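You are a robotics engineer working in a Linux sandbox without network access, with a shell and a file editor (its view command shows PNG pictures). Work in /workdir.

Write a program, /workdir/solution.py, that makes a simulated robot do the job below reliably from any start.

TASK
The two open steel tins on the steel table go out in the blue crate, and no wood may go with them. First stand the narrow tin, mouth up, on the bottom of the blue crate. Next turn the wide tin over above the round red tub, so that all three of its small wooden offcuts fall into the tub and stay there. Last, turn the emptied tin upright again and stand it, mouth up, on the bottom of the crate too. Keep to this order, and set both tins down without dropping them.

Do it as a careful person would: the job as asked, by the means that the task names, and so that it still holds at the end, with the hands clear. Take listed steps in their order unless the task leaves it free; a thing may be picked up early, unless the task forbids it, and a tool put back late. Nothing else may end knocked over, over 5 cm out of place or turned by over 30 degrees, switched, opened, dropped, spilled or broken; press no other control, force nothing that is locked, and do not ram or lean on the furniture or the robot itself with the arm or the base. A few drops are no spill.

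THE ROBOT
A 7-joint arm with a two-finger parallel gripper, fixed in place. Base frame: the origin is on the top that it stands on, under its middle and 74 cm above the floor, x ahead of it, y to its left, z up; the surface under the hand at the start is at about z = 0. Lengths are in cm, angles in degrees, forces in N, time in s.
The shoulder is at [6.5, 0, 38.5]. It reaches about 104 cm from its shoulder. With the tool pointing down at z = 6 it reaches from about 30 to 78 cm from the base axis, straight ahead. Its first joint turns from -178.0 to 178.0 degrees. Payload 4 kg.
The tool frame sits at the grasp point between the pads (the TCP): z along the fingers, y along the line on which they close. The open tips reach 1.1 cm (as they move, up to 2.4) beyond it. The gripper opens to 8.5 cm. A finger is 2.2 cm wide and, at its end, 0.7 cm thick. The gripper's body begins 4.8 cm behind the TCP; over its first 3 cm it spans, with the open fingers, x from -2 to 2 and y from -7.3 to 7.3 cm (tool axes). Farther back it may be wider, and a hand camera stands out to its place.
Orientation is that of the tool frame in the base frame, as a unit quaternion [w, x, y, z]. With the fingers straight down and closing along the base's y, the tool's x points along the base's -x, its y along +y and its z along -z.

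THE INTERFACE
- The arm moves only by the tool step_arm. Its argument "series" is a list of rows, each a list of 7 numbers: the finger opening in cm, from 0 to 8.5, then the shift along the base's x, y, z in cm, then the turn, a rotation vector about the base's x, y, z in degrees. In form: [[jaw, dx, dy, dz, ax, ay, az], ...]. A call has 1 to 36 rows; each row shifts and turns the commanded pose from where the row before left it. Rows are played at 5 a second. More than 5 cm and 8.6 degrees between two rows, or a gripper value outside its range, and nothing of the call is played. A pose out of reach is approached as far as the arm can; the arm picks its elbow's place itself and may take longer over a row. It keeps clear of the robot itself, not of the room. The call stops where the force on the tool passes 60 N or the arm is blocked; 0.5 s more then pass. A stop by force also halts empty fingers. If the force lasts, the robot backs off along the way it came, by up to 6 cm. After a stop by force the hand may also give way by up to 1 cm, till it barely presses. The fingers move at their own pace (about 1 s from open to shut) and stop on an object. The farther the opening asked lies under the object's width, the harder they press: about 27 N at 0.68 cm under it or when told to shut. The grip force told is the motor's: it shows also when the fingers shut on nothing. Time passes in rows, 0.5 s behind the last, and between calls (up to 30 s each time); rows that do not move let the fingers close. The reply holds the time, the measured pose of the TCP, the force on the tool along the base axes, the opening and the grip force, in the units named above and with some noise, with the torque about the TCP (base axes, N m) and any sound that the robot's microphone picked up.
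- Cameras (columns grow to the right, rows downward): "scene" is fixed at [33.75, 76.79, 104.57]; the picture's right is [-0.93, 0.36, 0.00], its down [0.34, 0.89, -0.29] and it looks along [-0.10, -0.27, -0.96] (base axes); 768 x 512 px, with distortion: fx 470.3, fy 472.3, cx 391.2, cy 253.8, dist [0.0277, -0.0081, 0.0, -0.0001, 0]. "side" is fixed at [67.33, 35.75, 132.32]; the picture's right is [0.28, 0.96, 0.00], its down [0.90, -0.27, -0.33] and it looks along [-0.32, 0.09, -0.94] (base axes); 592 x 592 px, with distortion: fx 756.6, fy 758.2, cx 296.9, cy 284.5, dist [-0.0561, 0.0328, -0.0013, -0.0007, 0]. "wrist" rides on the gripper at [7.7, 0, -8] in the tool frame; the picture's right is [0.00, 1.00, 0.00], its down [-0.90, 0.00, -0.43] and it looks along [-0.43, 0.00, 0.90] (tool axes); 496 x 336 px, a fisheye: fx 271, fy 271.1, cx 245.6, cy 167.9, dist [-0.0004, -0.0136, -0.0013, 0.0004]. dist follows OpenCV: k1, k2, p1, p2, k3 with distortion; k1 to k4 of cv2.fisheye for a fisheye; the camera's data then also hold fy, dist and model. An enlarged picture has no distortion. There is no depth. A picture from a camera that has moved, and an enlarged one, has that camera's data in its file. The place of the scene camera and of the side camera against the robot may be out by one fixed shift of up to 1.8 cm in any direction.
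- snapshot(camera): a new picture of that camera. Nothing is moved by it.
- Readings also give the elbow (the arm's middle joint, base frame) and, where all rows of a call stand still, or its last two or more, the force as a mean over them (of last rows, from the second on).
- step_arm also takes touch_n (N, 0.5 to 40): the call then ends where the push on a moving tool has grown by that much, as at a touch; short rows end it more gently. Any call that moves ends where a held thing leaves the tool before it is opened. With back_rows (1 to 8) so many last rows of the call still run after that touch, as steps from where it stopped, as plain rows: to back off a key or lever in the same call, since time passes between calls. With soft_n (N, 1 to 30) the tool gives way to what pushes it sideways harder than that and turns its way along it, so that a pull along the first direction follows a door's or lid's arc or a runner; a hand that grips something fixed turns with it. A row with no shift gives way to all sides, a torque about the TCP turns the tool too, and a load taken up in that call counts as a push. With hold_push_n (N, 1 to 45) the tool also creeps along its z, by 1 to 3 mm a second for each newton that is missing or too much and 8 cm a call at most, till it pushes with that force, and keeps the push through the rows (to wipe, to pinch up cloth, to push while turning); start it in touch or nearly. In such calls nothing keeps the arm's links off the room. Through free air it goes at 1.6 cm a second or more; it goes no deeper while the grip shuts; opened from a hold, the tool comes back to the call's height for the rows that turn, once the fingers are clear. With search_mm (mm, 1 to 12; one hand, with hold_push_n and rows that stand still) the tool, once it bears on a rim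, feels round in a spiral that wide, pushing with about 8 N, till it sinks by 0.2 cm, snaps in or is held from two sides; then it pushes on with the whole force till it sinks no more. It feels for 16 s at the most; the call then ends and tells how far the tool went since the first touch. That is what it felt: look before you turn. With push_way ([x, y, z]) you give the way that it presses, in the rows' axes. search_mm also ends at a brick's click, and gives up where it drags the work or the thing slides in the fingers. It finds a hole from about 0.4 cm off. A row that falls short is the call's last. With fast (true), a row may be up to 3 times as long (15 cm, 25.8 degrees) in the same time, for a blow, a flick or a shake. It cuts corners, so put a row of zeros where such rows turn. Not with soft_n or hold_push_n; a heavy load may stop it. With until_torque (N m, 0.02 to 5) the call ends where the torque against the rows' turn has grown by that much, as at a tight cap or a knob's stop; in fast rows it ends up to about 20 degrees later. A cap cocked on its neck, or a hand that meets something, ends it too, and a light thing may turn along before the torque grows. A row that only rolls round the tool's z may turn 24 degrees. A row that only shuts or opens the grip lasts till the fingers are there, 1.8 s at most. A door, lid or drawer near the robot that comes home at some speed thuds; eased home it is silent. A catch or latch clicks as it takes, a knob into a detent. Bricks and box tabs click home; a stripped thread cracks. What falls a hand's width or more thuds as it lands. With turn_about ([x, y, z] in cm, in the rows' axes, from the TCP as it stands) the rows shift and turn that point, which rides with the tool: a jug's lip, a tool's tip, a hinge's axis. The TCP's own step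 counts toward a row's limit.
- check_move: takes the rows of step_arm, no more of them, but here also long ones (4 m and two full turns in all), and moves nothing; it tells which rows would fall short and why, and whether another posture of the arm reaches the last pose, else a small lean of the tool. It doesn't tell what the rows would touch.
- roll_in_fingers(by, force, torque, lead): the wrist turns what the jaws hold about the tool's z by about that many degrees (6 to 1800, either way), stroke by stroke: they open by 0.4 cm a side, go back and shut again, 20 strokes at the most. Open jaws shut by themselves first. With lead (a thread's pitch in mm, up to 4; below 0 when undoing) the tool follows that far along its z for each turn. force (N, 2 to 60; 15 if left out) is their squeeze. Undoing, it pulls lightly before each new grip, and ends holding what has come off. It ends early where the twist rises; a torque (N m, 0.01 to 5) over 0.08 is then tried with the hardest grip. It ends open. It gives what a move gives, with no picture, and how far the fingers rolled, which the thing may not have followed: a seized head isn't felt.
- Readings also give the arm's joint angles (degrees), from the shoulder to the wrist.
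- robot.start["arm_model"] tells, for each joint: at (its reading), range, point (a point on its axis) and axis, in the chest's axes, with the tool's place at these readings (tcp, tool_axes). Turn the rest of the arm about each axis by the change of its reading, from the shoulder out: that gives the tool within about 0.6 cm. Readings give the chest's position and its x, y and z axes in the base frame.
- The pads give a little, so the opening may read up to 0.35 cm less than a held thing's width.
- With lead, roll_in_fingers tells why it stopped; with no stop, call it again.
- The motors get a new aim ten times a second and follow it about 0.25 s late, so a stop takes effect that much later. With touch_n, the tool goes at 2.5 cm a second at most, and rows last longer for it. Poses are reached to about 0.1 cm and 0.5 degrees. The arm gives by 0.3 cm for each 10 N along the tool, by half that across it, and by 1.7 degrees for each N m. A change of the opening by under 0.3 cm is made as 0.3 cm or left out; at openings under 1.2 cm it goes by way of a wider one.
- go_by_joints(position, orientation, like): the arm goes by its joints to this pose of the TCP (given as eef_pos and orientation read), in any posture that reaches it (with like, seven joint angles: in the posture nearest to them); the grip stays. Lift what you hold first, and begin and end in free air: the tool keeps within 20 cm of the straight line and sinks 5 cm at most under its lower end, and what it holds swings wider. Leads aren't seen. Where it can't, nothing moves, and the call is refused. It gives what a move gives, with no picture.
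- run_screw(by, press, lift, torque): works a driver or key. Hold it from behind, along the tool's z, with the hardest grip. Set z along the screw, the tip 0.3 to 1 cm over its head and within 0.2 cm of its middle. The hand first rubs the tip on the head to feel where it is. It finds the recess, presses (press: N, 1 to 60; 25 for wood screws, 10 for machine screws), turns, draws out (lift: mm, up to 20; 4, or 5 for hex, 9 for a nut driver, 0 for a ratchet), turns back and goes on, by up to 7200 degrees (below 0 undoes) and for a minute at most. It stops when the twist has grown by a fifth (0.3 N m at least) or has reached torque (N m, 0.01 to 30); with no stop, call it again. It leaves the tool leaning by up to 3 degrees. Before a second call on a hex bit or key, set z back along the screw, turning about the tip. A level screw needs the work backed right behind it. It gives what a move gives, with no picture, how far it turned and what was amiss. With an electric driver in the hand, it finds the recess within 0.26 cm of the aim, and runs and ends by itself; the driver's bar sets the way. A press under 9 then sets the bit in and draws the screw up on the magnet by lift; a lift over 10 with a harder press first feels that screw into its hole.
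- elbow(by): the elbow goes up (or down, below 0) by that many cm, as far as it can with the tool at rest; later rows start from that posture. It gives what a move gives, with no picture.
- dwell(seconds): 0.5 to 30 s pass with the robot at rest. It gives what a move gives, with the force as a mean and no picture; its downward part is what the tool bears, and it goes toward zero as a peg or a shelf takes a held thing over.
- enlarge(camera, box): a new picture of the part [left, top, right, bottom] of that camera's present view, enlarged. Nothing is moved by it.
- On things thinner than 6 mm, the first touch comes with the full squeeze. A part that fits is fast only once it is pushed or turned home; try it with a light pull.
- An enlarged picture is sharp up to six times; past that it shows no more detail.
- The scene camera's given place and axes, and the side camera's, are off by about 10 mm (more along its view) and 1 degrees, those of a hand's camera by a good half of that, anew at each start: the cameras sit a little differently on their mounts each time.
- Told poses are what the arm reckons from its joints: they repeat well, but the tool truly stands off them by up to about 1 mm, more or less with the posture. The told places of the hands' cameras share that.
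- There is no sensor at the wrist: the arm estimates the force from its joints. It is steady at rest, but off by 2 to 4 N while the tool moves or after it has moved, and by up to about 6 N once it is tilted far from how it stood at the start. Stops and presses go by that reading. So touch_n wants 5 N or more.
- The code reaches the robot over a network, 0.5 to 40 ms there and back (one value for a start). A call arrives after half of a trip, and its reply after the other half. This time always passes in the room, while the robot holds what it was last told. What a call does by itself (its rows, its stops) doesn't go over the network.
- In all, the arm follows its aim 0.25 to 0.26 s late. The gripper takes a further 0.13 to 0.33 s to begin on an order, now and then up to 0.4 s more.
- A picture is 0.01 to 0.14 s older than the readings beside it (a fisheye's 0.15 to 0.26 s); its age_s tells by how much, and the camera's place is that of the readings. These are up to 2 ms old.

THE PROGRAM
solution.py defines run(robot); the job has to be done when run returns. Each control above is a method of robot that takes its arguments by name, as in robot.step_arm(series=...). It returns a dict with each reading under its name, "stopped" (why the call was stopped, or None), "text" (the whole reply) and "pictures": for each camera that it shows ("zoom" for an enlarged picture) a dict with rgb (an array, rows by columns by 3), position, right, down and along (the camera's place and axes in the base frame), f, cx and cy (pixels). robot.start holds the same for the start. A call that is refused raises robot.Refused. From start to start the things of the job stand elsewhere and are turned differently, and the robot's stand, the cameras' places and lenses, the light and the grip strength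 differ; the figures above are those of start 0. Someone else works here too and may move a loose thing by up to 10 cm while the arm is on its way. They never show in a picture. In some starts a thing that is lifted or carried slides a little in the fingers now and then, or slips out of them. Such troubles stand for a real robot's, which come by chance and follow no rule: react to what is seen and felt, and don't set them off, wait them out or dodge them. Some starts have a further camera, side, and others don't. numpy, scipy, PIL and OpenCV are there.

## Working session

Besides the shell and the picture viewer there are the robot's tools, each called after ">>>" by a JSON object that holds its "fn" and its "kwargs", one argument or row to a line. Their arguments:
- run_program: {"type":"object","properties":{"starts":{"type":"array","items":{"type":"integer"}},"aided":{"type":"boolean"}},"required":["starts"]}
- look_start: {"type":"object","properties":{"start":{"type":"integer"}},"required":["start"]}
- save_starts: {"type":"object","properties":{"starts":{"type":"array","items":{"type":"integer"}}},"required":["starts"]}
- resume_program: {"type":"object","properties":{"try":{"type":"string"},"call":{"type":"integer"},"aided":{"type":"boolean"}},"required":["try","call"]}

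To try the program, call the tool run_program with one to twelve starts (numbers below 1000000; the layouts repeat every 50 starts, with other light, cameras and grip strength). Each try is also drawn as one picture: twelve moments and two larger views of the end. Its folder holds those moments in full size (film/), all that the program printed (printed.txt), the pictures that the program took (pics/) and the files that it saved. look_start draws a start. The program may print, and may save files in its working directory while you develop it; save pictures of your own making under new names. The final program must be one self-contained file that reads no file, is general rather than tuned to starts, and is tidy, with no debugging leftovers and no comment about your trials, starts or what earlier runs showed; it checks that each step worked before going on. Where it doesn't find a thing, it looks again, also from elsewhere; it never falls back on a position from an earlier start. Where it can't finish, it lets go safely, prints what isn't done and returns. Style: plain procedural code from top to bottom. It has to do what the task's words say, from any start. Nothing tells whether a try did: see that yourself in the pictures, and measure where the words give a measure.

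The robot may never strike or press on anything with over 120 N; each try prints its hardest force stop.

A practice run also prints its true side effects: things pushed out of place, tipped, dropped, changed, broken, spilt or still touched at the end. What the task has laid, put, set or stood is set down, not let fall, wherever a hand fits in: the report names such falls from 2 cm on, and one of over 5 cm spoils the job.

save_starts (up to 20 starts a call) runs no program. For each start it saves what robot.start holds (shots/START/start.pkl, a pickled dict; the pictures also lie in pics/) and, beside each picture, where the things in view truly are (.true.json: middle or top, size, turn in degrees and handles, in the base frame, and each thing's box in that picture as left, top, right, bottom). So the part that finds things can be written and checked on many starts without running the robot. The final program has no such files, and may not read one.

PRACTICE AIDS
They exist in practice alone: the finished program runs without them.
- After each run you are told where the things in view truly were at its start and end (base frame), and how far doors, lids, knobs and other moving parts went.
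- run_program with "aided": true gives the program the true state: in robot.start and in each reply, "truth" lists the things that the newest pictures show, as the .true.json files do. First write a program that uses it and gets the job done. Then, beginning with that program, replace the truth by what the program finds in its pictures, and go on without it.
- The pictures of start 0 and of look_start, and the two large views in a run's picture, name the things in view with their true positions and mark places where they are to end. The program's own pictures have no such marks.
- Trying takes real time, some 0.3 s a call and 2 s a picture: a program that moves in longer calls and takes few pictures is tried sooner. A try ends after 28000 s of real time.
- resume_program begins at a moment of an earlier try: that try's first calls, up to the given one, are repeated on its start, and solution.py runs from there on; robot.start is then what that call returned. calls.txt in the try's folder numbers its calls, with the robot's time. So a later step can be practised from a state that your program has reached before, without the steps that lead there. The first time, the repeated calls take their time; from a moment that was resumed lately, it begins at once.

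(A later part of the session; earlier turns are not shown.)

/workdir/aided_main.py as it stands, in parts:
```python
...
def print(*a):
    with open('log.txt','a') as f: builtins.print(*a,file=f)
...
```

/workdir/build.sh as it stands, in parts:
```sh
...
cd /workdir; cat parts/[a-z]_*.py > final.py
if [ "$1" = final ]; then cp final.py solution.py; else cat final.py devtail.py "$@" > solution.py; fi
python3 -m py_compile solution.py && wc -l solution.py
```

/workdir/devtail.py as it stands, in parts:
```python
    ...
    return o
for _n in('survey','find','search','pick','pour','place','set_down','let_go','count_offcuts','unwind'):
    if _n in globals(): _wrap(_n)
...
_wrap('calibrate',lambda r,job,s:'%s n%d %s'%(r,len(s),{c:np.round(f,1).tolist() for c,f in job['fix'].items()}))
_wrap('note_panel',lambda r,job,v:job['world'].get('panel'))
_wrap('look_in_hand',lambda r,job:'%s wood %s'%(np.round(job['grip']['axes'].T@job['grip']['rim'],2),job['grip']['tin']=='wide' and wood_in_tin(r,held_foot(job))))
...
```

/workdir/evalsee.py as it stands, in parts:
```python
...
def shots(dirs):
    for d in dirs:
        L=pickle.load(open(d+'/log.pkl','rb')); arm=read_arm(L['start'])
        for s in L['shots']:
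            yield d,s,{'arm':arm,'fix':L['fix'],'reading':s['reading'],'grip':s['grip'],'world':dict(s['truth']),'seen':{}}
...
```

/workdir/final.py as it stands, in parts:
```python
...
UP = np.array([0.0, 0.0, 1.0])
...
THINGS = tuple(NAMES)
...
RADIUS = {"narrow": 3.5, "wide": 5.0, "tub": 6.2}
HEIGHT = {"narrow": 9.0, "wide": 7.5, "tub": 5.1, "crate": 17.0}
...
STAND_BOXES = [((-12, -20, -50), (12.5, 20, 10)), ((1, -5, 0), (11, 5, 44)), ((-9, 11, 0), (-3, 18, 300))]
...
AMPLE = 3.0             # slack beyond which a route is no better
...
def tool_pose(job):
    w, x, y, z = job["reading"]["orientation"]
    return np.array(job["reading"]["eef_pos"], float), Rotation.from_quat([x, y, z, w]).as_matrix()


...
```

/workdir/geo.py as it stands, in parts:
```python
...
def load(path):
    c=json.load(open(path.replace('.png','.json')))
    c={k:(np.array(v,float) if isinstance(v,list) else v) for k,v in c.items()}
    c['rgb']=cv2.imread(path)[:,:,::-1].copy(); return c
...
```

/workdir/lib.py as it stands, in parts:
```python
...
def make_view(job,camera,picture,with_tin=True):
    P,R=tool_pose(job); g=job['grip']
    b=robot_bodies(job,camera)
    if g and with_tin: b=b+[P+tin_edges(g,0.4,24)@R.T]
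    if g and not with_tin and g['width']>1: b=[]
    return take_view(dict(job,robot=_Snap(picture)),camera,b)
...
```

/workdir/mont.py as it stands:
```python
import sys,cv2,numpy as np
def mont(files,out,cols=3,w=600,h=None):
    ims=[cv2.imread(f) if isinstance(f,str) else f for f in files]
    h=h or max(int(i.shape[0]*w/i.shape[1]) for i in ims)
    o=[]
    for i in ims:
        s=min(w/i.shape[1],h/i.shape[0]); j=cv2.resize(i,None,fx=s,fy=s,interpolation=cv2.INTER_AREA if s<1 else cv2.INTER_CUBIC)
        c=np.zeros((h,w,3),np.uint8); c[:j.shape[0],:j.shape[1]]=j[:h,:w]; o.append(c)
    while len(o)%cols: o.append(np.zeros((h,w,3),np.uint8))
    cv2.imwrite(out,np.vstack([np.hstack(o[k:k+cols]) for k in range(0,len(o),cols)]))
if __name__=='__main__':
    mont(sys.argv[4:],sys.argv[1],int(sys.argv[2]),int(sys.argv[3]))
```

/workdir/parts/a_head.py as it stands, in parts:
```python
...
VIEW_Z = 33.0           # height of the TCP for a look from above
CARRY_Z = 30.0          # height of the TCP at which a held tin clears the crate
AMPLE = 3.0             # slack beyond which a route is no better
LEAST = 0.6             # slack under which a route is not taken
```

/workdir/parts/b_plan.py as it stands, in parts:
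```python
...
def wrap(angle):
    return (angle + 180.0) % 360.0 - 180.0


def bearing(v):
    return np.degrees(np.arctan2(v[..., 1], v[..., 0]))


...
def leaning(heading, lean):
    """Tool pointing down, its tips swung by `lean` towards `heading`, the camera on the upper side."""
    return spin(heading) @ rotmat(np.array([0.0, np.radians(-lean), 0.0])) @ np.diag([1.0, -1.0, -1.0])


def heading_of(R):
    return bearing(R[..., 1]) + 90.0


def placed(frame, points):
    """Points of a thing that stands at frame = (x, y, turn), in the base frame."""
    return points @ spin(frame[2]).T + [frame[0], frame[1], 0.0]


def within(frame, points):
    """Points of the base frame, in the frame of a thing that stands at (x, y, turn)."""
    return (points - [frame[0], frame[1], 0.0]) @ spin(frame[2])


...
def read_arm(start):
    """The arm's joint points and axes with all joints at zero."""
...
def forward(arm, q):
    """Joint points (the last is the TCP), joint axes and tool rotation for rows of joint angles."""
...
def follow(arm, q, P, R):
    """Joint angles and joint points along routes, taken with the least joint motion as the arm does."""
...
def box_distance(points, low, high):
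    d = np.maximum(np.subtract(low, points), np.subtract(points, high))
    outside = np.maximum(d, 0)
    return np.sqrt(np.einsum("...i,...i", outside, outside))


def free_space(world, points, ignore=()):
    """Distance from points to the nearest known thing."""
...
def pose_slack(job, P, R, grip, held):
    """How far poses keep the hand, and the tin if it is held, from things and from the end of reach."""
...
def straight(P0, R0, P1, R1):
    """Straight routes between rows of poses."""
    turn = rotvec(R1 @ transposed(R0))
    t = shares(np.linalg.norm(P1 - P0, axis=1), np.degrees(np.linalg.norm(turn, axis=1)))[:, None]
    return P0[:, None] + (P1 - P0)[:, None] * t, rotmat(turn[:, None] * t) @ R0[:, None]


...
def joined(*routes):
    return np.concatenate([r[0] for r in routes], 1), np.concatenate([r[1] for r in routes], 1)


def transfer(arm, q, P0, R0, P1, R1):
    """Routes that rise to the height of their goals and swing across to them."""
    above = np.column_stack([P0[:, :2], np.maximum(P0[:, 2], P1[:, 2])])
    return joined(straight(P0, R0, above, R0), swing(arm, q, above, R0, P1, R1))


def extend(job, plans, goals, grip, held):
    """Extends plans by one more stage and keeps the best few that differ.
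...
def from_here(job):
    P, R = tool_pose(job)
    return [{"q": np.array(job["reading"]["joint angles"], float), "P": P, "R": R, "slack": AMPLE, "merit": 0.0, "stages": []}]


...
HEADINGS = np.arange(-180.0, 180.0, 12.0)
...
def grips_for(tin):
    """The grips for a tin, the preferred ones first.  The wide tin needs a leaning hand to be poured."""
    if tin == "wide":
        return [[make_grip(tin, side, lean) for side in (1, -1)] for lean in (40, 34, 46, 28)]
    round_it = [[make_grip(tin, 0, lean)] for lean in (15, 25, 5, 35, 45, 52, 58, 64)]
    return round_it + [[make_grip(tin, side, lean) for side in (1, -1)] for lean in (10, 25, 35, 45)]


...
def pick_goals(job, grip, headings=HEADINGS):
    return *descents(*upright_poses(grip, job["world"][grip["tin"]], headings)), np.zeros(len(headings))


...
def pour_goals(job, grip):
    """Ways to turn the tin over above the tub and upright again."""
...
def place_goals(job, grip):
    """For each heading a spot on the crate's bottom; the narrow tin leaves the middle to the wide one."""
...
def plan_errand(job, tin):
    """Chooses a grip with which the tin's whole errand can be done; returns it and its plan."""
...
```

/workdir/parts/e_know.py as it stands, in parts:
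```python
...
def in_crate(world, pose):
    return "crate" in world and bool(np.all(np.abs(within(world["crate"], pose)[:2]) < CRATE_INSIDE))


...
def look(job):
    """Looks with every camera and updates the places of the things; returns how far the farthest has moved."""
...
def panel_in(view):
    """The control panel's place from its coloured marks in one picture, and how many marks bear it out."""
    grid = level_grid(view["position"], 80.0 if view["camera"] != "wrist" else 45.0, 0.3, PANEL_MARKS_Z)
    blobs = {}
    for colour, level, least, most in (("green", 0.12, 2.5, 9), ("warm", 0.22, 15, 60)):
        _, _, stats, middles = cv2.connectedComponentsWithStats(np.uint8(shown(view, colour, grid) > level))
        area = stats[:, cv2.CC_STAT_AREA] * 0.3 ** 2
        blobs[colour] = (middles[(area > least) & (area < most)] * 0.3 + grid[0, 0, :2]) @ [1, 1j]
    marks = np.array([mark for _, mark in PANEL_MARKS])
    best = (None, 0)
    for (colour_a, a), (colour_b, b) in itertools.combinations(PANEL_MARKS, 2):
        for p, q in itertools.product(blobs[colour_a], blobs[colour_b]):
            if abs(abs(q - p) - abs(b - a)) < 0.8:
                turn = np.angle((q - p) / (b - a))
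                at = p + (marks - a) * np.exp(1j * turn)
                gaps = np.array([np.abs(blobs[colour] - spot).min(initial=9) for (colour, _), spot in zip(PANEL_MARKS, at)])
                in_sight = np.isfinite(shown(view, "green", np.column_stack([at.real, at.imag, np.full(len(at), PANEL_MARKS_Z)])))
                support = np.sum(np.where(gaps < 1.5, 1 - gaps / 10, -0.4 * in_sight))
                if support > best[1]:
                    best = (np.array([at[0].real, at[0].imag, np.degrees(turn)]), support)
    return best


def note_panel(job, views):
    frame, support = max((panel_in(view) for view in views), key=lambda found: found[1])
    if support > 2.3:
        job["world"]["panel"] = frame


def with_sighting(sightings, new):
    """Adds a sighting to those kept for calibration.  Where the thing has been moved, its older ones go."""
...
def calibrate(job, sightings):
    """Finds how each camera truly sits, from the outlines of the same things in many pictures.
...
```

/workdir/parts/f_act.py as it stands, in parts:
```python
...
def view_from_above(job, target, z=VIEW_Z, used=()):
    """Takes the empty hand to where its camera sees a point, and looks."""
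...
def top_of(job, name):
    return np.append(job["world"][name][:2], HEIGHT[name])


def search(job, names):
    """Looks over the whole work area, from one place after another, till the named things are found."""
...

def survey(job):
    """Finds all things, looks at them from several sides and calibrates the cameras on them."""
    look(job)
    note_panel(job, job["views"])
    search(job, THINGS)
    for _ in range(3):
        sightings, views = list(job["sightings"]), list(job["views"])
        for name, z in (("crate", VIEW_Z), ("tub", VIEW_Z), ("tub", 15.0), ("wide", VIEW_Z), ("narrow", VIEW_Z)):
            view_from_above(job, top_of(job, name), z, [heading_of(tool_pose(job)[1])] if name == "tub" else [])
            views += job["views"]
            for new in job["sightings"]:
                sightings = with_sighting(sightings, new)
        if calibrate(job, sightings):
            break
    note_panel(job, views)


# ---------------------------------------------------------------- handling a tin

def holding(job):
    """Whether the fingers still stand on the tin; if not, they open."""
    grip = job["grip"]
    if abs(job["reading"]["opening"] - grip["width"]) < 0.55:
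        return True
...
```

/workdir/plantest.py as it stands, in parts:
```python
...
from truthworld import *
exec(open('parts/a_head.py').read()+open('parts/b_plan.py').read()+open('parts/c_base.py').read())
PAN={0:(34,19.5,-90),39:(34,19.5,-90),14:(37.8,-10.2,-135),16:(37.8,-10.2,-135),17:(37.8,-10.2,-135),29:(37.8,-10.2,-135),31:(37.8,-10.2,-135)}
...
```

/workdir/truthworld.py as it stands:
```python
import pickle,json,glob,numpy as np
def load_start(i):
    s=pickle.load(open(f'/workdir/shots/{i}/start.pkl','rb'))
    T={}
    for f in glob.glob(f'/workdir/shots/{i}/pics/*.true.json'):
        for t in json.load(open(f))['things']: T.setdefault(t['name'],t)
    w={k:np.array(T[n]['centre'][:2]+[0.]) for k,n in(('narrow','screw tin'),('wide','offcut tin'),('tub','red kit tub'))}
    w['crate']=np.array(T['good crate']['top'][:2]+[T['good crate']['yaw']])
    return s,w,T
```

```bash
cd /workdir && cat > layouts.py <<'E'
from lib import *
out={}
for i in range(40):
    s,w,T=load_start(i)
    job={'arm':read_arm(s),'world':{},'reading':s,'grip':None,'fix':{c:np.zeros(6) for c in s['pictures']}}
    if 'lane A step key' in T and 'lane B step key' in T:
        a,b=(np.array(T['lane %s step key'%k]['centre']) for k in 'AB'); w['panel']=np.array([a[0],a[1],bearing(b-a)])
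    else:
        note_panel(job,[make_view(job,c,s['pictures'][c]) for c in s['pictures']])
        if 'panel' in job['world']: w['panel']=job['world']['panel']
    out[i]=({k:s[k] for k in('arm_model','chest axes','chest position','joint angles','eef_pos','orientation')},w)
    if 'panel' in w:
        p=w['panel']; print(i,p.round(0),'cell:',*[within(p,w[n]*[1,1,0])[:2].round(0) for n in THINGS],round(wrap(2*(w['crate'][2]-p[2]))/2),'| r',*[round(np.hypot(w[n][0]-6.5,w[n][1])) for n in THINGS])
    else: print(i,'no panel')
pickle.dump(out,open('layouts.pkl','wb'))
E
OMP_NUM_THREADS=1 python3 layouts.py
```

```text
0 [ 34.  16. -90.] cell: [-59.   1.] [-46. -33.] [-27.  16.] [-23.  -8.] -26 | r 80 62 61 44
1 [103.  36.   1.] cell: [-61.  -7.] [-35. -42.] [-16.  -7.] [-33. -10.] 2 | r 45 62 86 69
2 [91. 32.  7.] cell: [-55.  17.] [-50. -31.] [-16.  25.] [-35. -12.] -7 | r 50 39 85 54
3 no panel
4 [100.  32.   2.] cell: [-57.  12.] [-40. -18.] [-30.   8.] [-15. -14.] -8 | r 54 56 74 81
5 no panel
6 no panel
7 [99. 34.  0.] cell: [-47.   4.] [-59. -36.] [-12.   4.] [-10. -20.] -11 | r 60 35 90 84
8 [100.  35.   1.] cell: [-56.   7.] [-60. -41.] [-20.  16.] [-51. -17.] -1 | r 56 35 89 47
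9 no panel
10 no panel
11 [100.  34.   4.] cell: [-55.  11.] [-52. -25.] [-35. -11.] [-14. -13.] -4 | r 56 43 62 83
12 [100.  34.  10.] cell: [-59.   9.] [-23. -29.] [-24.  10.] [-12.  -6.] 71 | r 46 76 78 87
13 [99. 31.  2.] cell: [-55.  13.] [-30. -32.] [-14.  -7.] [-44. -10.] -2 | r 56 64 82 53
14 [  36.  -11. -134.] cell: [-58.  -2.] [-52. -32.] [-21.  15.] [-14.   0.] -3 | r 76 64 56 40
15 no panel
16 [  39.  -11. -134.] cell: [-57.   5.] [-48. -26.] [-15.   9.] [-25. -15.] -4 | r 80 64 50 43
17 [  38.  -10. -134.] cell: [-56.   9.] [-38. -32.] [-19.  19.] [-23. -13.] -1 | r 81 52 59 41
18 no panel
19 [99. 33. -1.] cell: [-57.  -8.] [-24. -35.] [-31.   5.] [-27.  -5.] -74 | r 44 68 72 71
20 [99. 32.  2.] cell: [-55.   2.] [-39. -33.] [-27.  13.] [-16.  -5.] 63 | r 50 55 79 81
21 [96. 33.  1.] cell: [-63.  -6.] [-30. -33.] [-25.  22.] [-19.   5.] 82 | r 37 60 84 79
22 [100.  34.   2.] cell: [-50.  -1.] [-46. -35.] [-14.  18.] [-24. -12.] 76 | r 54 49 94 73
23 [99. 33.  1.] cell: [-55.  11.] [-36. -19.] [-15.   8.] [-14. -13.] -1 | r 56 58 87 81
24 [71. 34. -0.] cell: [-57.   8.] [-25. -37.] [-16.  19.] [-12. -13.] 0 | r 43 40 72 57
25 [96. 34.  3.] cell: [-49.   0.] [-39. -29.] [-18.   1.] [-13. -11.] 87 | r 52 52 79 80
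26 [101.  33.   0.] cell: [-55.  -2.] [-21. -27.] [-17. -11.] [-29.  -6.] 78 | r 50 74 81 71
27 [94. 36.  0.] cell: [-53.  -1.] [-59. -35.] [-20.  14.] [-13. -12.] 47 | r 49 28 84 78
28 [81. 36.  1.] cell: [-56.   4.] [-42. -34.] [-11.  11.] [-19. -21.] -11 | r 43 33 78 57
29 [  38.  -10. -134.] cell: [-53.   7.] [-49. -27.] [-13.   7.] [-24.  -9.] -9 | r 77 63 46 43
30 [100.  33.  -0.] cell: [-56.   8.] [-23. -39.] [-11.  -6.] [-26.  -9.] 0 | r 56 71 87 72
31 [  38.  -10. -134.] cell: [-56.   9.] [-23. -34.] [-29.  16.] [-50. -18.] -1 | r 81 38 64 65
32 [102.  35.  -0.] cell: [-58.   7.] [-62. -32.] [-18.   4.] [-21. -10.] 0 | r 56 34 87 78
33 [96. 35. -0.] cell: [-61.   4.] [-26. -33.] [-13.   8.] [-13. -18.] -1 | r 49 64 88 79
34 [96. 34.  2.] cell: [-60.   1.] [-63. -39.] [-24.  12.] [-30. -14.] 74 | r 45 29 80 63
35 no panel
36 no panel
37 [100.  33.   0.] cell: [-55.  -0.] [-53. -36.] [-27.  18.] [-16.   2.] -87 | r 50 41 84 85
38 [ 85. -33. -44.] cell: [-59.   6.] [-35. -42.] [-25.  16.] [-22.  -8.] -1 | r 42 46 72 62
39 [ 34.  20. -90.] cell: [-61.   1.] [-35. -31.] [-13.   1.] [-30.   5.] 85 | r 85 54 44 59
```

```bash
cd /workdir && for d in runs/01[3-6]_*; do echo -n "${d:9}: "; grep note_panel $d/log.txt | sed 's/.*s //;s/ *note_panel [0-9.]*s//' | tr -d '\n' | tr -s ' '; echo; done | grep -c None;  for d in runs/01[3-6]_*; do echo -n "${d:9}: "; grep note_panel $d/log.txt | sed 's/ *note_panel [0-9.]*s//' | tr -d '\n' | tr -s ' '; echo; done | grep None
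cat > stress.py <<'E'
from lib import *
L=pickle.load(open('layouts.pkl','rb'))
# cell frames
def cell(w):
    p=w.get('panel')
    if p is None: return np.array([100,34,0.])
    for q in ([100,34,0],[95,34,0],[80,34,0],[70,34,0],[34,19.5,-90],[37.8,-10.2,-135],[85,-33,-45]):
        if np.hypot(*(p-q)[:2])<4.5: return np.array(q,float)
    return p
C={i:cell(w) for i,(s,w) in L.items()}
D={i:{n:np.append(within(C[i],w[n]*[1,1,0])[:2],w[n][2]-C[i][2] if n=='crate' else 0) for n in THINGS} for i,(s,w) in L.items()}
def setq(job,q):
    pts,_,R=forward(job['arm'],q[None]); x,y,z,w=Rotation.from_matrix(R[0]).as_quat()
    job['reading']={'joint angles':q,'eef_pos':pts[0,7],'orientation':[w,x,y,z]}
def make(seed,jit):
    rng=np.random.default_rng(seed); i=int(rng.integers(40))
    while 1:
        w={'panel':C[i]}
        for n in THINGS:
            p=D[int(rng.integers(40))][n]+np.append(rng.uniform(-jit,jit,2),0)
            w[n]=np.append(placed(C[i],p*[1,1,0])[:2],p[2]+C[i][2] if n=='crate' else 0)
        r={n:np.hypot(w[n][0]-6.5,w[n][1]) for n in THINGS}
        if not(37<r['crate']<85 and 28<r['tub']<77 and 44<r['narrow']<94 and 40<r['wide']<87): continue
        if all(free_space(w,w[n][None]+UP,[n,'table'])[0]>RADIUS[n]+2.0 and not in_crate(w,w[n]) for n in RADIUS) and box_distance(w['tub'],*STAND_BOXES[0])>12: return i,w
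def trial(seed,jit):
    i,w=make(seed,jit); s=L[i][0]; w0={k:v.round(0).tolist() for k,v in w.items()}
    job={'arm':read_arm(s),'world':w,'reading':s,'poured':False}
    def plain(t):
        setq(job,np.array([bearing(t-job['arm']['shoulder']),15,0,100,0,50,0.]))
    plain(w['narrow']); out=[]
    for tin in('narrow','wide'):
        b=plan_errand(job,tin)
        if not b: plain(tool_pose(job)[0]); b=plan_errand(job,tin)
        if not b: return seed,'NONE '+tin,out,w0
        g,p=b; out.append((g['side'],g['lean'],round(float(p['slack']),1)))
        w[tin]=p['P']+p['R']@g['rim']-UP*HEIGHT[tin]; setq(job,p['q'])
    return seed,'ok',out,w0
if __name__=='__main__':
    for seed in range(int(sys.argv[1]),int(sys.argv[2])):
        print(*trial(seed,float(sys.argv[3])),flush=True)
E
export OMP_NUM_THREADS=1 OPENBLAS_NUM_THREADS=1; (timeout 560 python3 stress.py 0 120 3 > /tmp/a.txt & timeout 560 python3 stress.py 120 240 3 > /tmp/b.txt; wait); cat /tmp/a.txt /tmp/b.txt > /tmp/s1.txt; wc -l /tmp/s1.txt; grep NONE /tmp/s1.txt
```

```text
14
start10:  None None
start10:  None [100.17 32.73 10.46]
start69:  None None
start70:  None [100.5 34.21 -0.28]
start71:  None [95.85 34.02 0.1 ]
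start20319:  None None
start725:  None None
start730:  None [100.47 33.9 0.31]
start99926:  None None
start1037:  None [100.32 34.04 6.08]
start321:  None [95.08 33.91 -0.16]
start331:  None None
start634:  None [95.02 34.22 -0.07]
start81235:  None None
240 /tmp/s1.txt
39 NONE wide [(0, 15, 3.0)] {'panel': [34.0, 20.0, -90.0], 'crate': [31.0, 74.0, 3.0], 'tub': [2.0, 62.0, 0.0], 'narrow': [41.0, 35.0, 0.0], 'wide': [22.0, 47.0, 0.0]}
108 NONE wide [(0, 15, 2.6)] {'panel': [34.0, 20.0, -90.0], 'crate': [37.0, 74.0, 80.0], 'tub': [2.0, 38.0, 0.0], 'narrow': [52.0, 38.0, 0.0], 'wide': [27.0, 43.0, 0.0]}
136 NONE wide [(0, 15, 2.9)] {'panel': [34.0, 20.0, -90.0], 'crate': [27.0, 76.0, -267.0], 'tub': [4.0, 51.0, 0.0], 'narrow': [43.0, 41.0, 0.0], 'wide': [33.0, 38.0, 0.0]}
142 NONE wide [(0, 15, 2.0)] {'panel': [34.0, 20.0, -90.0], 'crate': [40.0, 74.0, -90.0], 'tub': [-1.0, 36.0, 0.0], 'narrow': [50.0, 32.0, 0.0], 'wide': [27.0, 41.0, 0.0]}
216 NONE wide [(0, 15, 2.4)] {'panel': [34.0, 20.0, -90.0], 'crate': [29.0, 78.0, -267.0], 'tub': [2.0, 60.0, 0.0], 'narrow': [52.0, 37.0, 0.0], 'wide': [24.0, 43.0, 0.0]}
```

```bash
cd /workdir && cat > panm.py <<'E'
from evalsee import *
ims=[]
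for k in ['016_start331','015_start20319','015_start725']:
    d='runs/'+k
    S=[(s,job) for _,s,job in shots([d])][:18]
    V=[(make_view(job,s['camera'],s['picture'])) for s,job in S]
    print(k,[(v['camera'][:2],round(float(panel_in(v)[1]),1)) for v in V])
    w=[v for v in V if v['camera']=='wrist']
    ims+=[V[0]['rgb'][...,::-1],w[4]['rgb'][...,::-1],w[5]['rgb'][...,::-1]]
mont(ims,'/tmp/w.png',3,560)
E
OMP_NUM_THREADS=1 python3 panm.py
```

```text
016_start331 [('sc', 1.9), ('wr', 0.0), ('sc', 0.0), ('wr', 0.0), ('sc', 1.9), ('wr', 0.0), ('sc', 1.9), ('wr', 0.0), ('sc', 1.9), ('wr', 0.0), ('sc', 0.0), ('wr', 0.0), ('sc', 0.0), ('wr', 0.0), ('sc', 0.0), ('wr', 0.0), ('sc', 0.0), ('wr', 0.0)]
015_start20319 [('sc', 0.0), ('wr', 0.0), ('si', 0.0), ('sc', 0.0), ('wr', 0.0), ('si', 0.0), ('sc', 0.0), ('wr', 0.0), ('si', 0.0), ('sc', 0.0), ('wr', 0.0), ('si', 0.0), ('sc', 0.0), ('wr', 0.0), ('si', 0.0), ('sc', 0.0), ('wr', 0.0), ('si', 0.0)]
015_start725 [('sc', 0.0), ('wr', 0.0), ('si', 0.0), ('sc', 0.0), ('wr', 0.0), ('si', 0.0), ('sc', 0.0), ('wr', 0.0), ('si', 0.0), ('sc', 0.0), ('wr', 0.0), ('si', 0.0), ('sc', 0.0), ('wr', 0.0), ('si', 0.0), ('sc', 0.0), ('wr', 0.0), ('si', 0.0)]
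```

View /tmp/w.png

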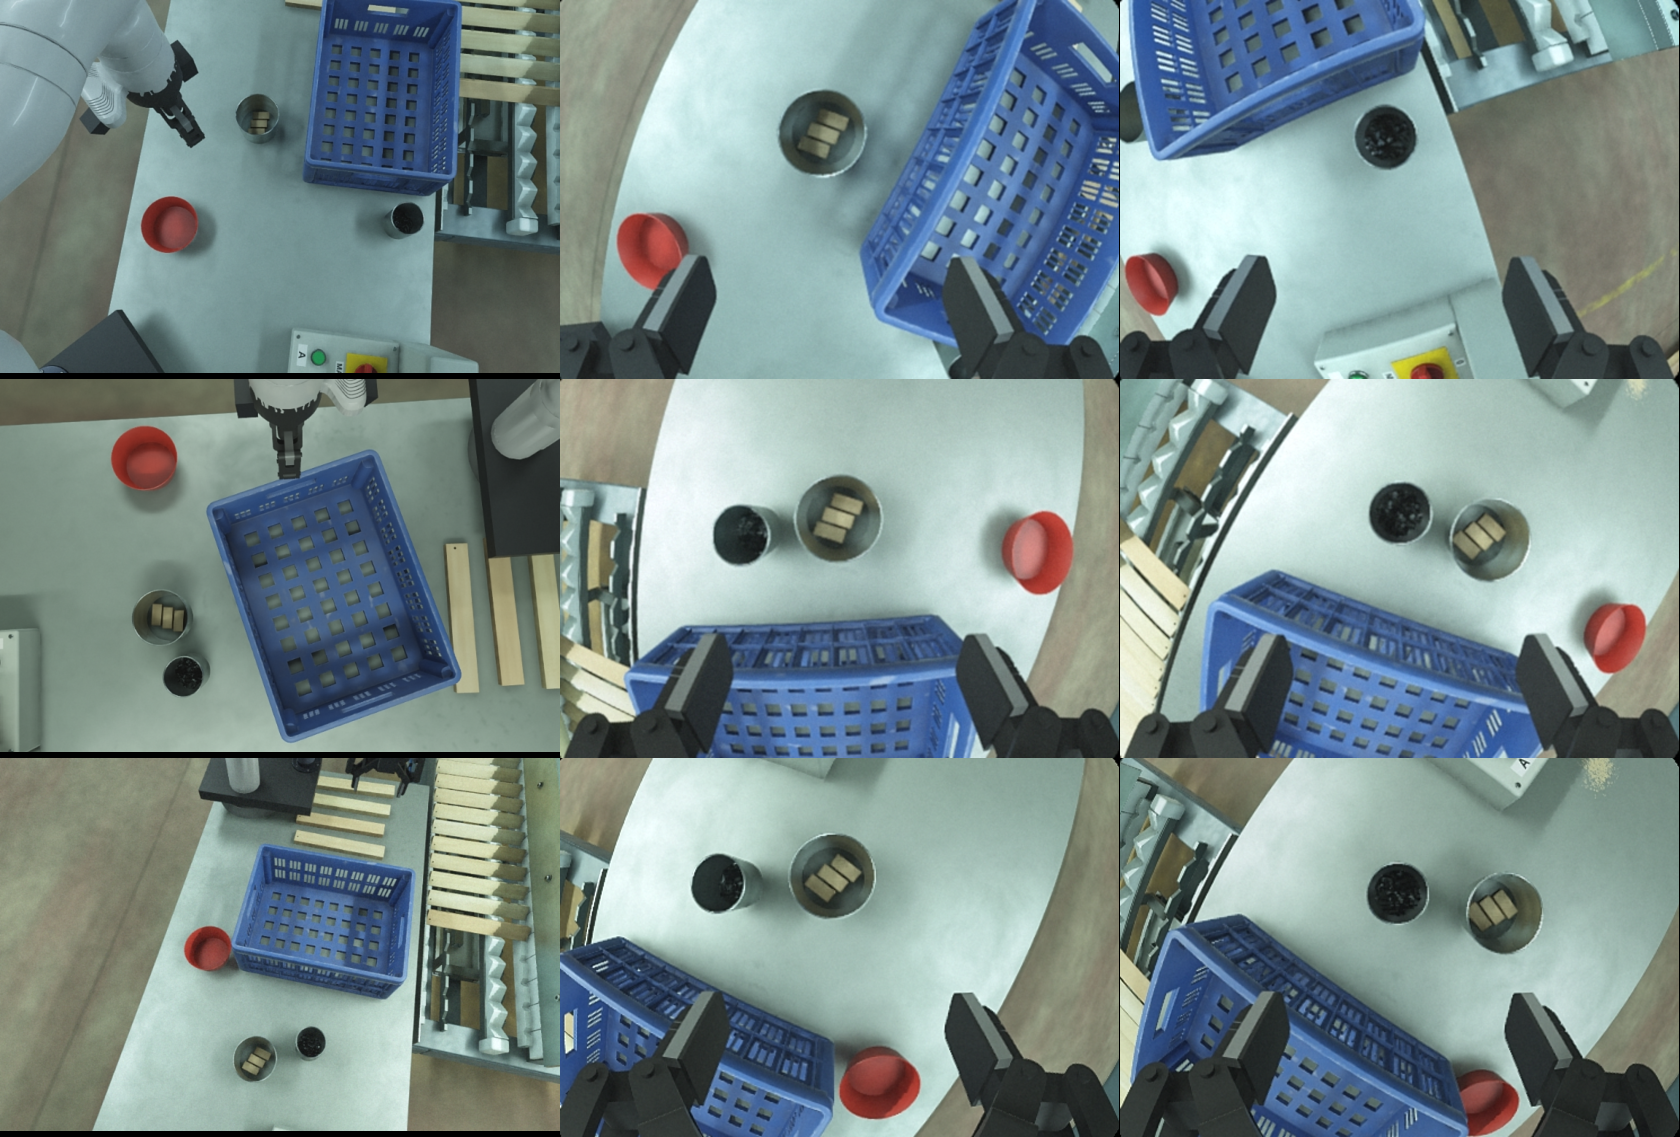

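```bash
cd /workdir && python3 - <<'E'
p='parts/f_act.py'; s=open(p).read()
a=s.index('def survey'); b=s.index('# ---------------------------------------------------------------- handling')
s=s[:a]+'''def survey(job):
    """Finds all things and the control panel, looks at them from several sides and calibrates the cameras on them."""
    look(job)
    note_panel(job, job["views"])
    search(job, THINGS)
    views, used = list(job["views"]), []
    for _ in range(3):
        view_from_above(job, (top_of(job, "narrow") + top_of(job, "wide")) / 2, OVERVIEW_Z, used)
        views, used = views + job["views"], used + [heading_of(tool_pose(job)[1])]
        if note_panel(job, views):
            break
    for _ in range(3):
        sightings = list(job["sightings"])
        for name, z in (("crate", VIEW_Z), ("tub", VIEW_Z), ("tub", 15.0), ("wide", VIEW_Z), ("narrow", VIEW_Z)):
            view_from_above(job, top_of(job, name), z, [heading_of(tool_pose(job)[1])] if name == "tub" else [])
            for new in job["sightings"]:
                sightings = with_sighting(sightings, new)
        if calibrate(job, sightings):
            break
    note_panel(job, views)


'''+s[b:]
open(p,'w').write(s)
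p='parts/e_know.py'; s=open(p).read()
s=s.replace('''def note_panel(job, views):
''','''def note_panel(job, views):
    """Notes the control panel's place from the best of some pictures; tells whether that place is sure."""
''').replace('''        job["world"]["panel"] = frame
''','''        job["world"]["panel"] = frame
    return support > 3.3
''').replace('''80.0 if view["camera"] != "wrist" else 45.0, 0.3''','''90.0, 0.3''')
open(p,'w').write(s)
p='parts/a_head.py'; s=open(p).read()
s=s.replace('CARRY_Z = 30.0','OVERVIEW_Z = 55.0       # and for a look over the whole table\nCARRY_Z = 30.0')
open(p,'w').write(s)
p='devtail.py'; s=open(p).read()
s=s.replace("lambda r,job,v:job['world'].get('panel'))","lambda r,job,v:(r,job['world'].get('panel')))")
s=s.replace("'unwind'):","'unwind','look_past_tin'):")
open(p,'w').write(s)
E
cat > dbg.py <<'E'
from stress import *
for seed in map(int,sys.argv[1:]):
    i,w=make(seed,3); s=L[i][0]
    job={'arm':read_arm(s),'world':w,'reading':s,'poured':False}
    plain=lambda t: setq(job,np.array([bearing(t-job['arm']['shoulder']),15,0,100,0,50,0.]))
    plain(w['narrow']); g,p=plan_errand(job,'narrow'); w['narrow']=p['P']+p['R']@g['rim']-UP*9; plain(w['wide'])
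    print(seed,{k:v.round(0).tolist() for k,v in w.items()})
    for gs in grips_for('wide'):
        for g in gs:
            a=extend(job,from_here(job),pick_goals(job,g),g,False); b=a and extend(job,a,pour_goals(job,g),g,True); c=b and extend(job,b,place_goals(job,g),g,True)
            G=pick_goals(job,g); own=pose_slack(job,G[0][:,::-2],G[1][:,::-2],g,False).min(1)
            print('  ',g['lean'],g['side'],'own',[int(h) for h in HEADINGS[own>LEAST]],[[(round(float(x['slack']),1),round(float(wrap(heading_of(x['R']))))) for x in y] for y in(a,b,c)])
E
OMP_NUM_THREADS=1 python3 dbg.py 39 136 | cut -c1-330
```

```text
39 {'panel': [34.0, 20.0, -90.0], 'crate': [31.0, 74.0, 3.0], 'tub': [2.0, 62.0, 0.0], 'narrow': [24.0, 72.0, 1.0], 'wide': [22.0, 47.0, 0.0]}
   40 1 own [-60, -48, -36, -24, -12, 0, 12, 24, 36, 48, 60, 72, 84, 96, 108, 120, 132, 144, 156, 168] [[(3.0, 132), (3.0, 84), (2.7, 156), (2.0, 72)], [], []]
   40 -1 own [-180, -168, -156, -144, -132, -120, 24, 36, 48, 60, 72, 84, 96, 108, 120, 132, 144, 156, 168] [[(3.0, 144), (2.8, 168), (2.5, -168), (2.0, 96)], [], []]
   34 1 own [-60, -48, -36, -24, -12, 0, 12, 24, 36, 48, 60, 72, 84, 96, 108, 120, 132, 144, 156, 168] [[(3.0, 108), (2.8, 84), (2.8, 132), (2.6, 156)], [], []]
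   34 -1 own [-180, -168, -156, -144, -132, -120, -108, 24, 36, 48, 60, 72, 84, 96, 108, 120, 132, 144, 156, 168] [[(3.0, 132), (3.0, 108), (2.7, 72), (2.8, 156)], [], []]
   46 1 own [-48, -36, -24, -12, 0, 12, 24, 36, 48, 60, 72, 84, 96, 108, 120, 132, 144, 156, 168] [[(3.0, 144), (1.5, 168), (1.2, 72), (1.1, 120)], [], []]
   46 -1 own [-180, -168, -156, -144, -132, 12, 24, 36, 48, 60, 72, 84, 96, 108, 120, 132, 144, 156, 168] [[(3.0, 156), (2.7, -180), (2.6, 132), (1.6, -156)], [(0.7, 44)], [(0.7, 24), (0.7, 60), (0.7, 84)]]
   28 1 own [-72, -60, -48, -36, -24, -12, 0, 12, 24, 36, 48, 60, 72, 84, 96, 108, 120, 132, 144, 156, 168] [[(3.0, 60), (3.0, 48), (2.7, 108), (2.5, 132)], [], []]
   28 -1 own [-180, -168, -156, -144, -132, -120, -108, -96, 24, 36, 48, 60, 72, 84, 96, 108, 120, 132, 144, 156, 168] [[(3.0, 72), (2.9, 84), (2.7, 120), (2.6, 144)], [], []]
136 {'panel': [34.0, 20.0, -90.0], 'crate': [27.0, 76.0, -267.0], 'tub': [4.0, 51.0, 0.0], 'narrow': [31.0, 70.0, 1.0], 'wide': [33.0, 38.0, 0.0]}
   40 1 own [-180, -168, -156, -144, -132, -120, -108, -96, -84, -72, -60, -48, -36, -24, -12, 0, 12, 24, 36, 48, 84, 96, 108, 144, 156, 168] [[(3.0, -180), (3.0, -72), (2.4, -48), (1.5, -24)], [], []]
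   40 -1 own [-180, -168, -156, -144, -132, -120, -108, -96, -84, -72, -60, -48, -36, -24, -12, 0, 12, 24, 36, 48, 60, 72, 84, 96, 132] [[(3.0, -36), (3.0, -60), (3.0, -168), (1.1, -12)], [], []]
   34 1 own [-180, -168, -156, -144, -132, -120, -108, -96, -84, -72, -60, -48, -36, -24, -12, 0, 12, 24, 36, 48, 60, 72, 84, 96, 108, 132, 144, 156, 168] [[(3.0, 156), (3.0, -48), (3.0, -84), (2.7, -168)], [], []]
   34 -1 own [-180, -168, -156, -144, -132, -120, -108, -96, -84, -72, -60, -48, -36, -24, -12, 0, 12, 24, 36, 48, 60, 72, 84, 96, 108, 120, 132, 144, 168] [[(3.0, -24), (3.0, -60), (3.0, -168), (2.2, -96)], [], []]
   46 1 own [-180, -168, -156, -144, -132, -120, -108, -96, -84, -72, -60, -48, -36, -24, -12, 0, 12, 24, 96, 156, 168] [[(2.6, -180), (2.5, -72), (1.7, -48), (1.0, 96)], [], []]
   46 -1 own [-180, -168, -156, -144, -132, -120, -108, -96, -84, -72, -60, -48, -36, -24, -12, 0, 12, 24, 36, 48, 84] [[(2.1, -48), (1.9, -168), (1.4, -72), (1.1, -24)], [], []]
   28 1 own [-180, -168, -156, -144, -132, -120, -108, -96, -84, -72, -60, -48, -36, -24, -12, 0, 12, 24, 36, 48, 60, 72, 84, 96, 108, 120, 132, 144, 156, 168] [[(3.0, 84), (3.0, 108), (3.0, 144), (3.0, -12)], [], []]
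   28 -1 own [-180, -168, -156, -144, -132, -120, -108, -96, -84, -72, -60, -48, -36, -24, -12, 0, 12, 24, 36, 48, 60, 72, 84, 96, 108, 120, 132, 144, 156, 168] [[(3.0, 36), (3.0, 0), (3.0, -36), (3.0, 96)], [], []]
```

```bash
cd /workdir && cat > dbg2.py <<'E'
from stress import *
import collections
def terms(job,q,P,R):
    arm=job['arm']; angles,points=follow(arm,q,P,R)
    m=np.minimum(angles-arm['range'][:,0],arm['range'][:,1]-angles)/5
    T={'J%d'%(j+1):m[...,j].min(1) for j in range(7)}
    T['J2>-10']=((angles[...,1]+10)/5).min(1); T['elbowz']=((points[:,:,3,2]-24)/4).min(1); T['track']=(5-2*np.linalg.norm(points[:,:,7]-P,axis=-1)).min(1)
    elbow, wrist, shoulder = (points[:, ::2, None, j] for j in (3, 5, 1)); along=np.linspace(0,1,5)[:,None]
    links=np.concatenate([elbow+(wrist-elbow)*along,elbow+(shoulder-elbow)*along[1:]*0.6],2)
    T['room']=free_space(job['world'],links).min((1,2))-5.5
    for k,(lo,hi) in enumerate(STAND_BOXES): T['stand%d'%k]=box_distance(links,lo,hi).min((1,2))-5.5
    return T
for seed in map(int,sys.argv[1:]):
    i,w=make(seed,3); s=L[i][0]
    job={'arm':read_arm(s),'world':w,'reading':s,'poured':False}
    plain=lambda t: setq(job,np.array([bearing(t-job['arm']['shoulder']),15,0,100,0,50,0.]))
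    plain(w['narrow']); g,p=plan_errand(job,'narrow'); w['narrow']=p['P']+p['R']@g['rim']-UP*9; plain(w['wide'])
    print(seed,job['arm']['range'].tolist())
    for g in grips_for('wide')[0]:
        a=extend(job,from_here(job),pick_goals(job,g),g,False)
        GP,GR,worth=pour_goals(job,g); own=np.minimum(pose_slack(job,GP[:,::-2],GR[:,::-2],g,True).min(1),AMPLE)
        u=np.where(own>LEAST)[0]; print(' side',g['side'],'usable',len(u),'headings',sorted(set(HEADINGS[u%30].astype(int).tolist())))
        ii,gg=(x.ravel() for x in np.meshgrid(np.arange(len(a)),u))
        q,P0,R0=(np.array([pl[k] for pl in a])[ii] for k in('q','P','R'))
        way=transfer(job['arm'],q,P0,R0,GP[gg,0],GR[gg,0]); P,R=joined(way,(GP[gg,1:],GR[gg,1:]))
        T=terms(job,q,P,R); T['way']=pose_slack(job,*way,g,True)[:,10:].min(1); T['own']=own[gg]
        K=list(T); M=np.array([T[k] for k in K]); sl=M.min(0); rank=np.argsort(np.argsort(-(own+worth),kind='stable'))
        for n in np.argsort(-sl)[:4]: print('    h',HEADINGS[gg[n]%30],'var',gg[n]//30,'rank',rank[gg[n]],[(K[k],round(float(M[k,n]),1)) for k in np.argsort(M[:,n])[:3]])
E
OMP_NUM_THREADS=1 python3 dbg2.py 39 108 136 142 216 | cut -c1-200
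```

```text
39 [[-175.0, 175.0], [-126.0, 126.0], [-175.0, 175.0], [2.0, 145.0], [-175.0, 175.0], [-117.0, 117.0], [-175.0, 175.0]]
 side 1 usable 20 headings [108, 120, 132]
    h 132.0 var 3 rank 13 [('J7', -0.8), ('elbowz', 0.3), ('own', 0.9)]
    h 132.0 var 3 rank 13 [('J7', -0.8), ('elbowz', 0.4), ('own', 0.9)]
    h 132.0 var 5 rank 3 [('J7', -1.1), ('elbowz', 0.9), ('room', 1.5)]
    h 132.0 var 3 rank 13 [('J7', -1.1), ('own', 0.9), ('elbowz', 1.0)]
 side -1 usable 46 headings [36, 48, 60, 72, 84]
    h 84.0 var 12 rank 38 [('elbowz', -0.5), ('way', 0.5), ('own', 1.1)]
    h 84.0 var 14 rank 42 [('way', -0.6), ('J6', -0.4), ('own', 1.1)]
    h 72.0 var 12 rank 1 [('J6', -0.9), ('elbowz', -0.6), ('way', 0.1)]
    h 72.0 var 4 rank 31 [('J6', -1.1), ('elbowz', -0.5), ('way', 0.5)]
108 [[-175.0, 175.0], [-126.0, 126.0], [-175.0, 175.0], [2.0, 145.0], [-175.0, 175.0], [-117.0, 117.0], [-175.0, 175.0]]
 side 1 usable 166 headings [-180, -168, -156, -36, -24, -12, 0, 12, 24, 36, 48, 60, 132]
    h 132.0 var 13 rank 141 [('room', -2.8), ('J7', -2.4), ('elbowz', -0.4)]
    h 132.0 var 16 rank 140 [('room', -2.9), ('J7', -2.0), ('elbowz', -0.6)]
    h 132.0 var 17 rank 142 [('room', -3.0), ('J7', -1.4), ('elbowz', -1.1)]
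    h 132.0 var 12 rank 139 [('J7', -3.5), ('room', -2.4), ('elbowz', 0.1)]
 side -1 usable 187 headings [-180, -48, -36, -24, -12, 0, 12, 24, 36, 48, 60, 168]
    h 168.0 var 7 rank 75 [('room', -1.3), ('own', 2.1), ('stand1', 2.5)]
    h 168.0 var 7 rank 75 [('room', -1.3), ('own', 2.1), ('stand1', 2.5)]
    h 168.0 var 6 rank 55 [('room', -1.3), ('own', 2.1), ('J4', 2.3)]
    h 168.0 var 7 rank 75 [('room', -1.3), ('own', 2.1), ('stand1', 2.5)]
136 [[-175.0, 175.0], [-126.0, 126.0], [-175.0, 175.0], [2.0, 145.0], [-175.0, 175.0], [-117.0, 117.0], [-175.0, 175.0]]
 side 1 usable 99 headings [-180, 0, 12, 24, 108, 120, 132, 156, 168]
    h 24.0 var 14 rank 77 [('stand2', -3.2), ('J6', -3.0), ('J7', -2.3)]
    h 24.0 var 12 rank 74 [('stand2', -3.6), ('J6', -2.6), ('J7', -2.2)]
    h 132.0 var 3 rank 96 [('J7', -3.6), ('room', -3.4), ('elbowz', -0.4)]
    h 24.0 var 16 rank 78 [('stand2', -4.2), ('J6', -2.0), ('J7', -2.0)]
 side -1 usable 120 headings [36, 48, 60, 72, 84, 96, 108]
    h 108.0 var 15 rank 63 [('room', -1.0), ('stand2', 0.3), ('stand0', 0.5)]
    h 48.0 var 11 rank 139 [('J6', -3.7), ('J7', -3.4), ('stand2', -2.0)]
    h 48.0 var 5 rank 23 [('J6', -4.4), ('J7', -2.1), ('stand2', -1.5)]
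    h 60.0 var 7 rank 79 [('J6', -5.2), ('stand0', -4.9), ('J7', -4.5)]
142 [[-175.0, 175.0], [-126.0, 126.0], [-175.0, 175.0], [2.0, 145.0], [-175.0, 175.0], [-117.0, 117.0], [-175.0, 175.0]]
 side 1 usable 197 headings [-180, -168, -156, -108, -36, -24, -12, 0, 12, 24, 36, 48, 60]
    h 12.0 var 7 rank 67 [('stand2', -5.1), ('J6', -4.7), ('J7', -1.0)]
    h 12.0 var 1 rank 13 [('stand2', -5.1), ('J6', -4.9), ('J7', 0.1)]
    h 24.0 var 9 rank 108 [('J6', -5.2), ('stand2', -5.0), ('track', -1.4)]
    h 12.0 var 9 rank 117 [('J6', -5.2), ('stand2', -4.7), ('J7', -0.9)]
 side -1 usable 223 headings [-180, -132, -120, -48, -36, -24, -12, 0, 12, 24, 36, 48, 60, 168]
    h 168.0 var 6 rank 188 [('room', -2.6), ('J4', 1.1), ('own', 1.4)]
    h 168.0 var 6 rank 188 [('room', -2.6), ('J4', 1.1), ('own', 1.4)]
    h 168.0 var 7 rank 86 [('room', -2.6), ('own', 2.1), ('J4', 2.5)]
    h 168.0 var 7 rank 86 [('room', -2.6), ('own', 2.1), ('J4', 2.5)]
216 [[-175.0, 175.0], [-126.0, 126.0], [-175.0, 175.0], [2.0, 145.0], [-175.0, 175.0], [-117.0, 117.0], [-175.0, 175.0]]
 side 1 usable 214 headings [24, 36, 48, 60, 72, 84, 96, 108, 120, 132, 144, 156, 168]
    h 132.0 var 15 rank 105 [('room', -0.5), ('elbowz', -0.4), ('J7', 0.4)]
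    h 132.0 var 14 rank 77 [('way', -0.8), ('J7', -0.2), ('room', -0.1)]
    h 132.0 var 5 rank 32 [('J7', -1.5), ('elbowz', 0.1), ('room', 0.5)]
    h 132.0 var 3 rank 31 [('J7', -1.8), ('room', 0.5), ('elbowz', 0.6)]
 side -1 usable 159 headings [0, 12, 24, 36, 48, 60, 72, 84, 96, 108]
    h 84.0 var 14 rank 96 [('way', 0.0), ('J6', 0.2), ('elbowz', 0.3)]
    h 96.0 var 9 rank 115 [('stand2', -0.1), ('elbowz', -0.0), ('own', 2.1)]
    h 84.0 var 14 rank 96 [('elbowz', -0.4), ('way', 0.5), ('J6', 1.6)]
    h 96.0 var 3 rank 35 [('stand2', -0.6), ('elbowz', 0.9), ('own', 2.1)]
```

```bash
cd /workdir && cat > dbg3.py <<'E'
from stress import *
import lib
def ik(job,like,P,R):
    q=np.array([like],float); pts,_,R0=forward(job['arm'],q)
    w=straight(pts[:,7],R0,P[None],R[None]); w=joined(w,*[(P[None,None],R[None,None])]*4)
    return follow(job['arm'],q,*w)[0][0,-1]
for seed in map(int,sys.argv[1:]):
    i,w=make(seed,3); s=L[i][0]
    job={'arm':read_arm(s),'world':w,'reading':s,'poured':False}
    plain=lambda t: setq(job,np.array([bearing(t-job['arm']['shoulder']),15,0,100,0,50,0.]))
    plain(w['narrow']); g,p=plan_errand(job,'narrow'); w['narrow']=p['P']+p['R']@g['rim']-UP*9
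    h=bearing(w['wide']-job['arm']['shoulder']); out=[]
    for sw in (0,50,-50,90,-90):
        q=ik(job,[h+sw,30,sw,100,0,50,0],placed([6.5,0,h],np.array([40,0,45.])),leaning(h,15.)); setq(job,q)
        b=plan_errand(job,'wide'); out.append((sw,round(float(forward(job['arm'],q[None])[0][0,3,2])),b and (b[0]['side'],b[0]['lean'],round(float(b[1]['slack']),1))))
    print(seed,out,flush=True)
E
export OMP_NUM_THREADS=1; python3 dbg3.py 39 108 136 & python3 dbg3.py 142 216; wait; python3 - <<'E'
import re,collections
R=[eval(re.search(r'\[\(.*?\)\]',l).group(0)) for l in open('/tmp/s1.txt') if ' ok ' in l]
import numpy as np
print(np.percentile([r[0][2] for r in R],[0,2,5,10,25]),np.percentile([r[1][2] for r in R],[0,2,5,10,25]))
print(collections.Counter((r[0][0]!=0,r[0][1]) for r in R)); print(sum("'panel': [34.0" in l for l in open('/tmp/s1.txt')))
E
```

```text
39 [(0, 81, (-1, 46, 0.6)), (50, 81, (-1, 46, 0.6)), (-50, 80, None), (90, 80, None), (-90, 80, None)]
142 [(0, 81, None), (50, 81, None), (-50, 80, None), (90, 80, None), (-90, 80, None)]
108 [(0, 81, None), (50, 81, None), (-50, 80, None), (90, 80, None), (-90, 80, None)]
216 [(0, 81, (-1, 34, 1.3)), (50, 81, None), (-50, 80, None), (90, 80, None), (-90, 80, (-1, 34, 1.2))]
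136 [(0, 81, (-1, 40, 0.8)), (50, 81, (-1, 40, 0.6)), (-50, 80, None), (90, 80, None), (-90, 80, None)]
[1.2 2.  2.1 2.2 2.6] [0.7   1.068 1.5   2.    2.1  ]
Counter({(False, 25): 59, (False, 35): 52, (False, 45): 49, (False, 15): 40, (True, 35): 11, (True, 45): 8, (True, 25): 8, (False, 52): 6, (True, 10): 2})
13
```

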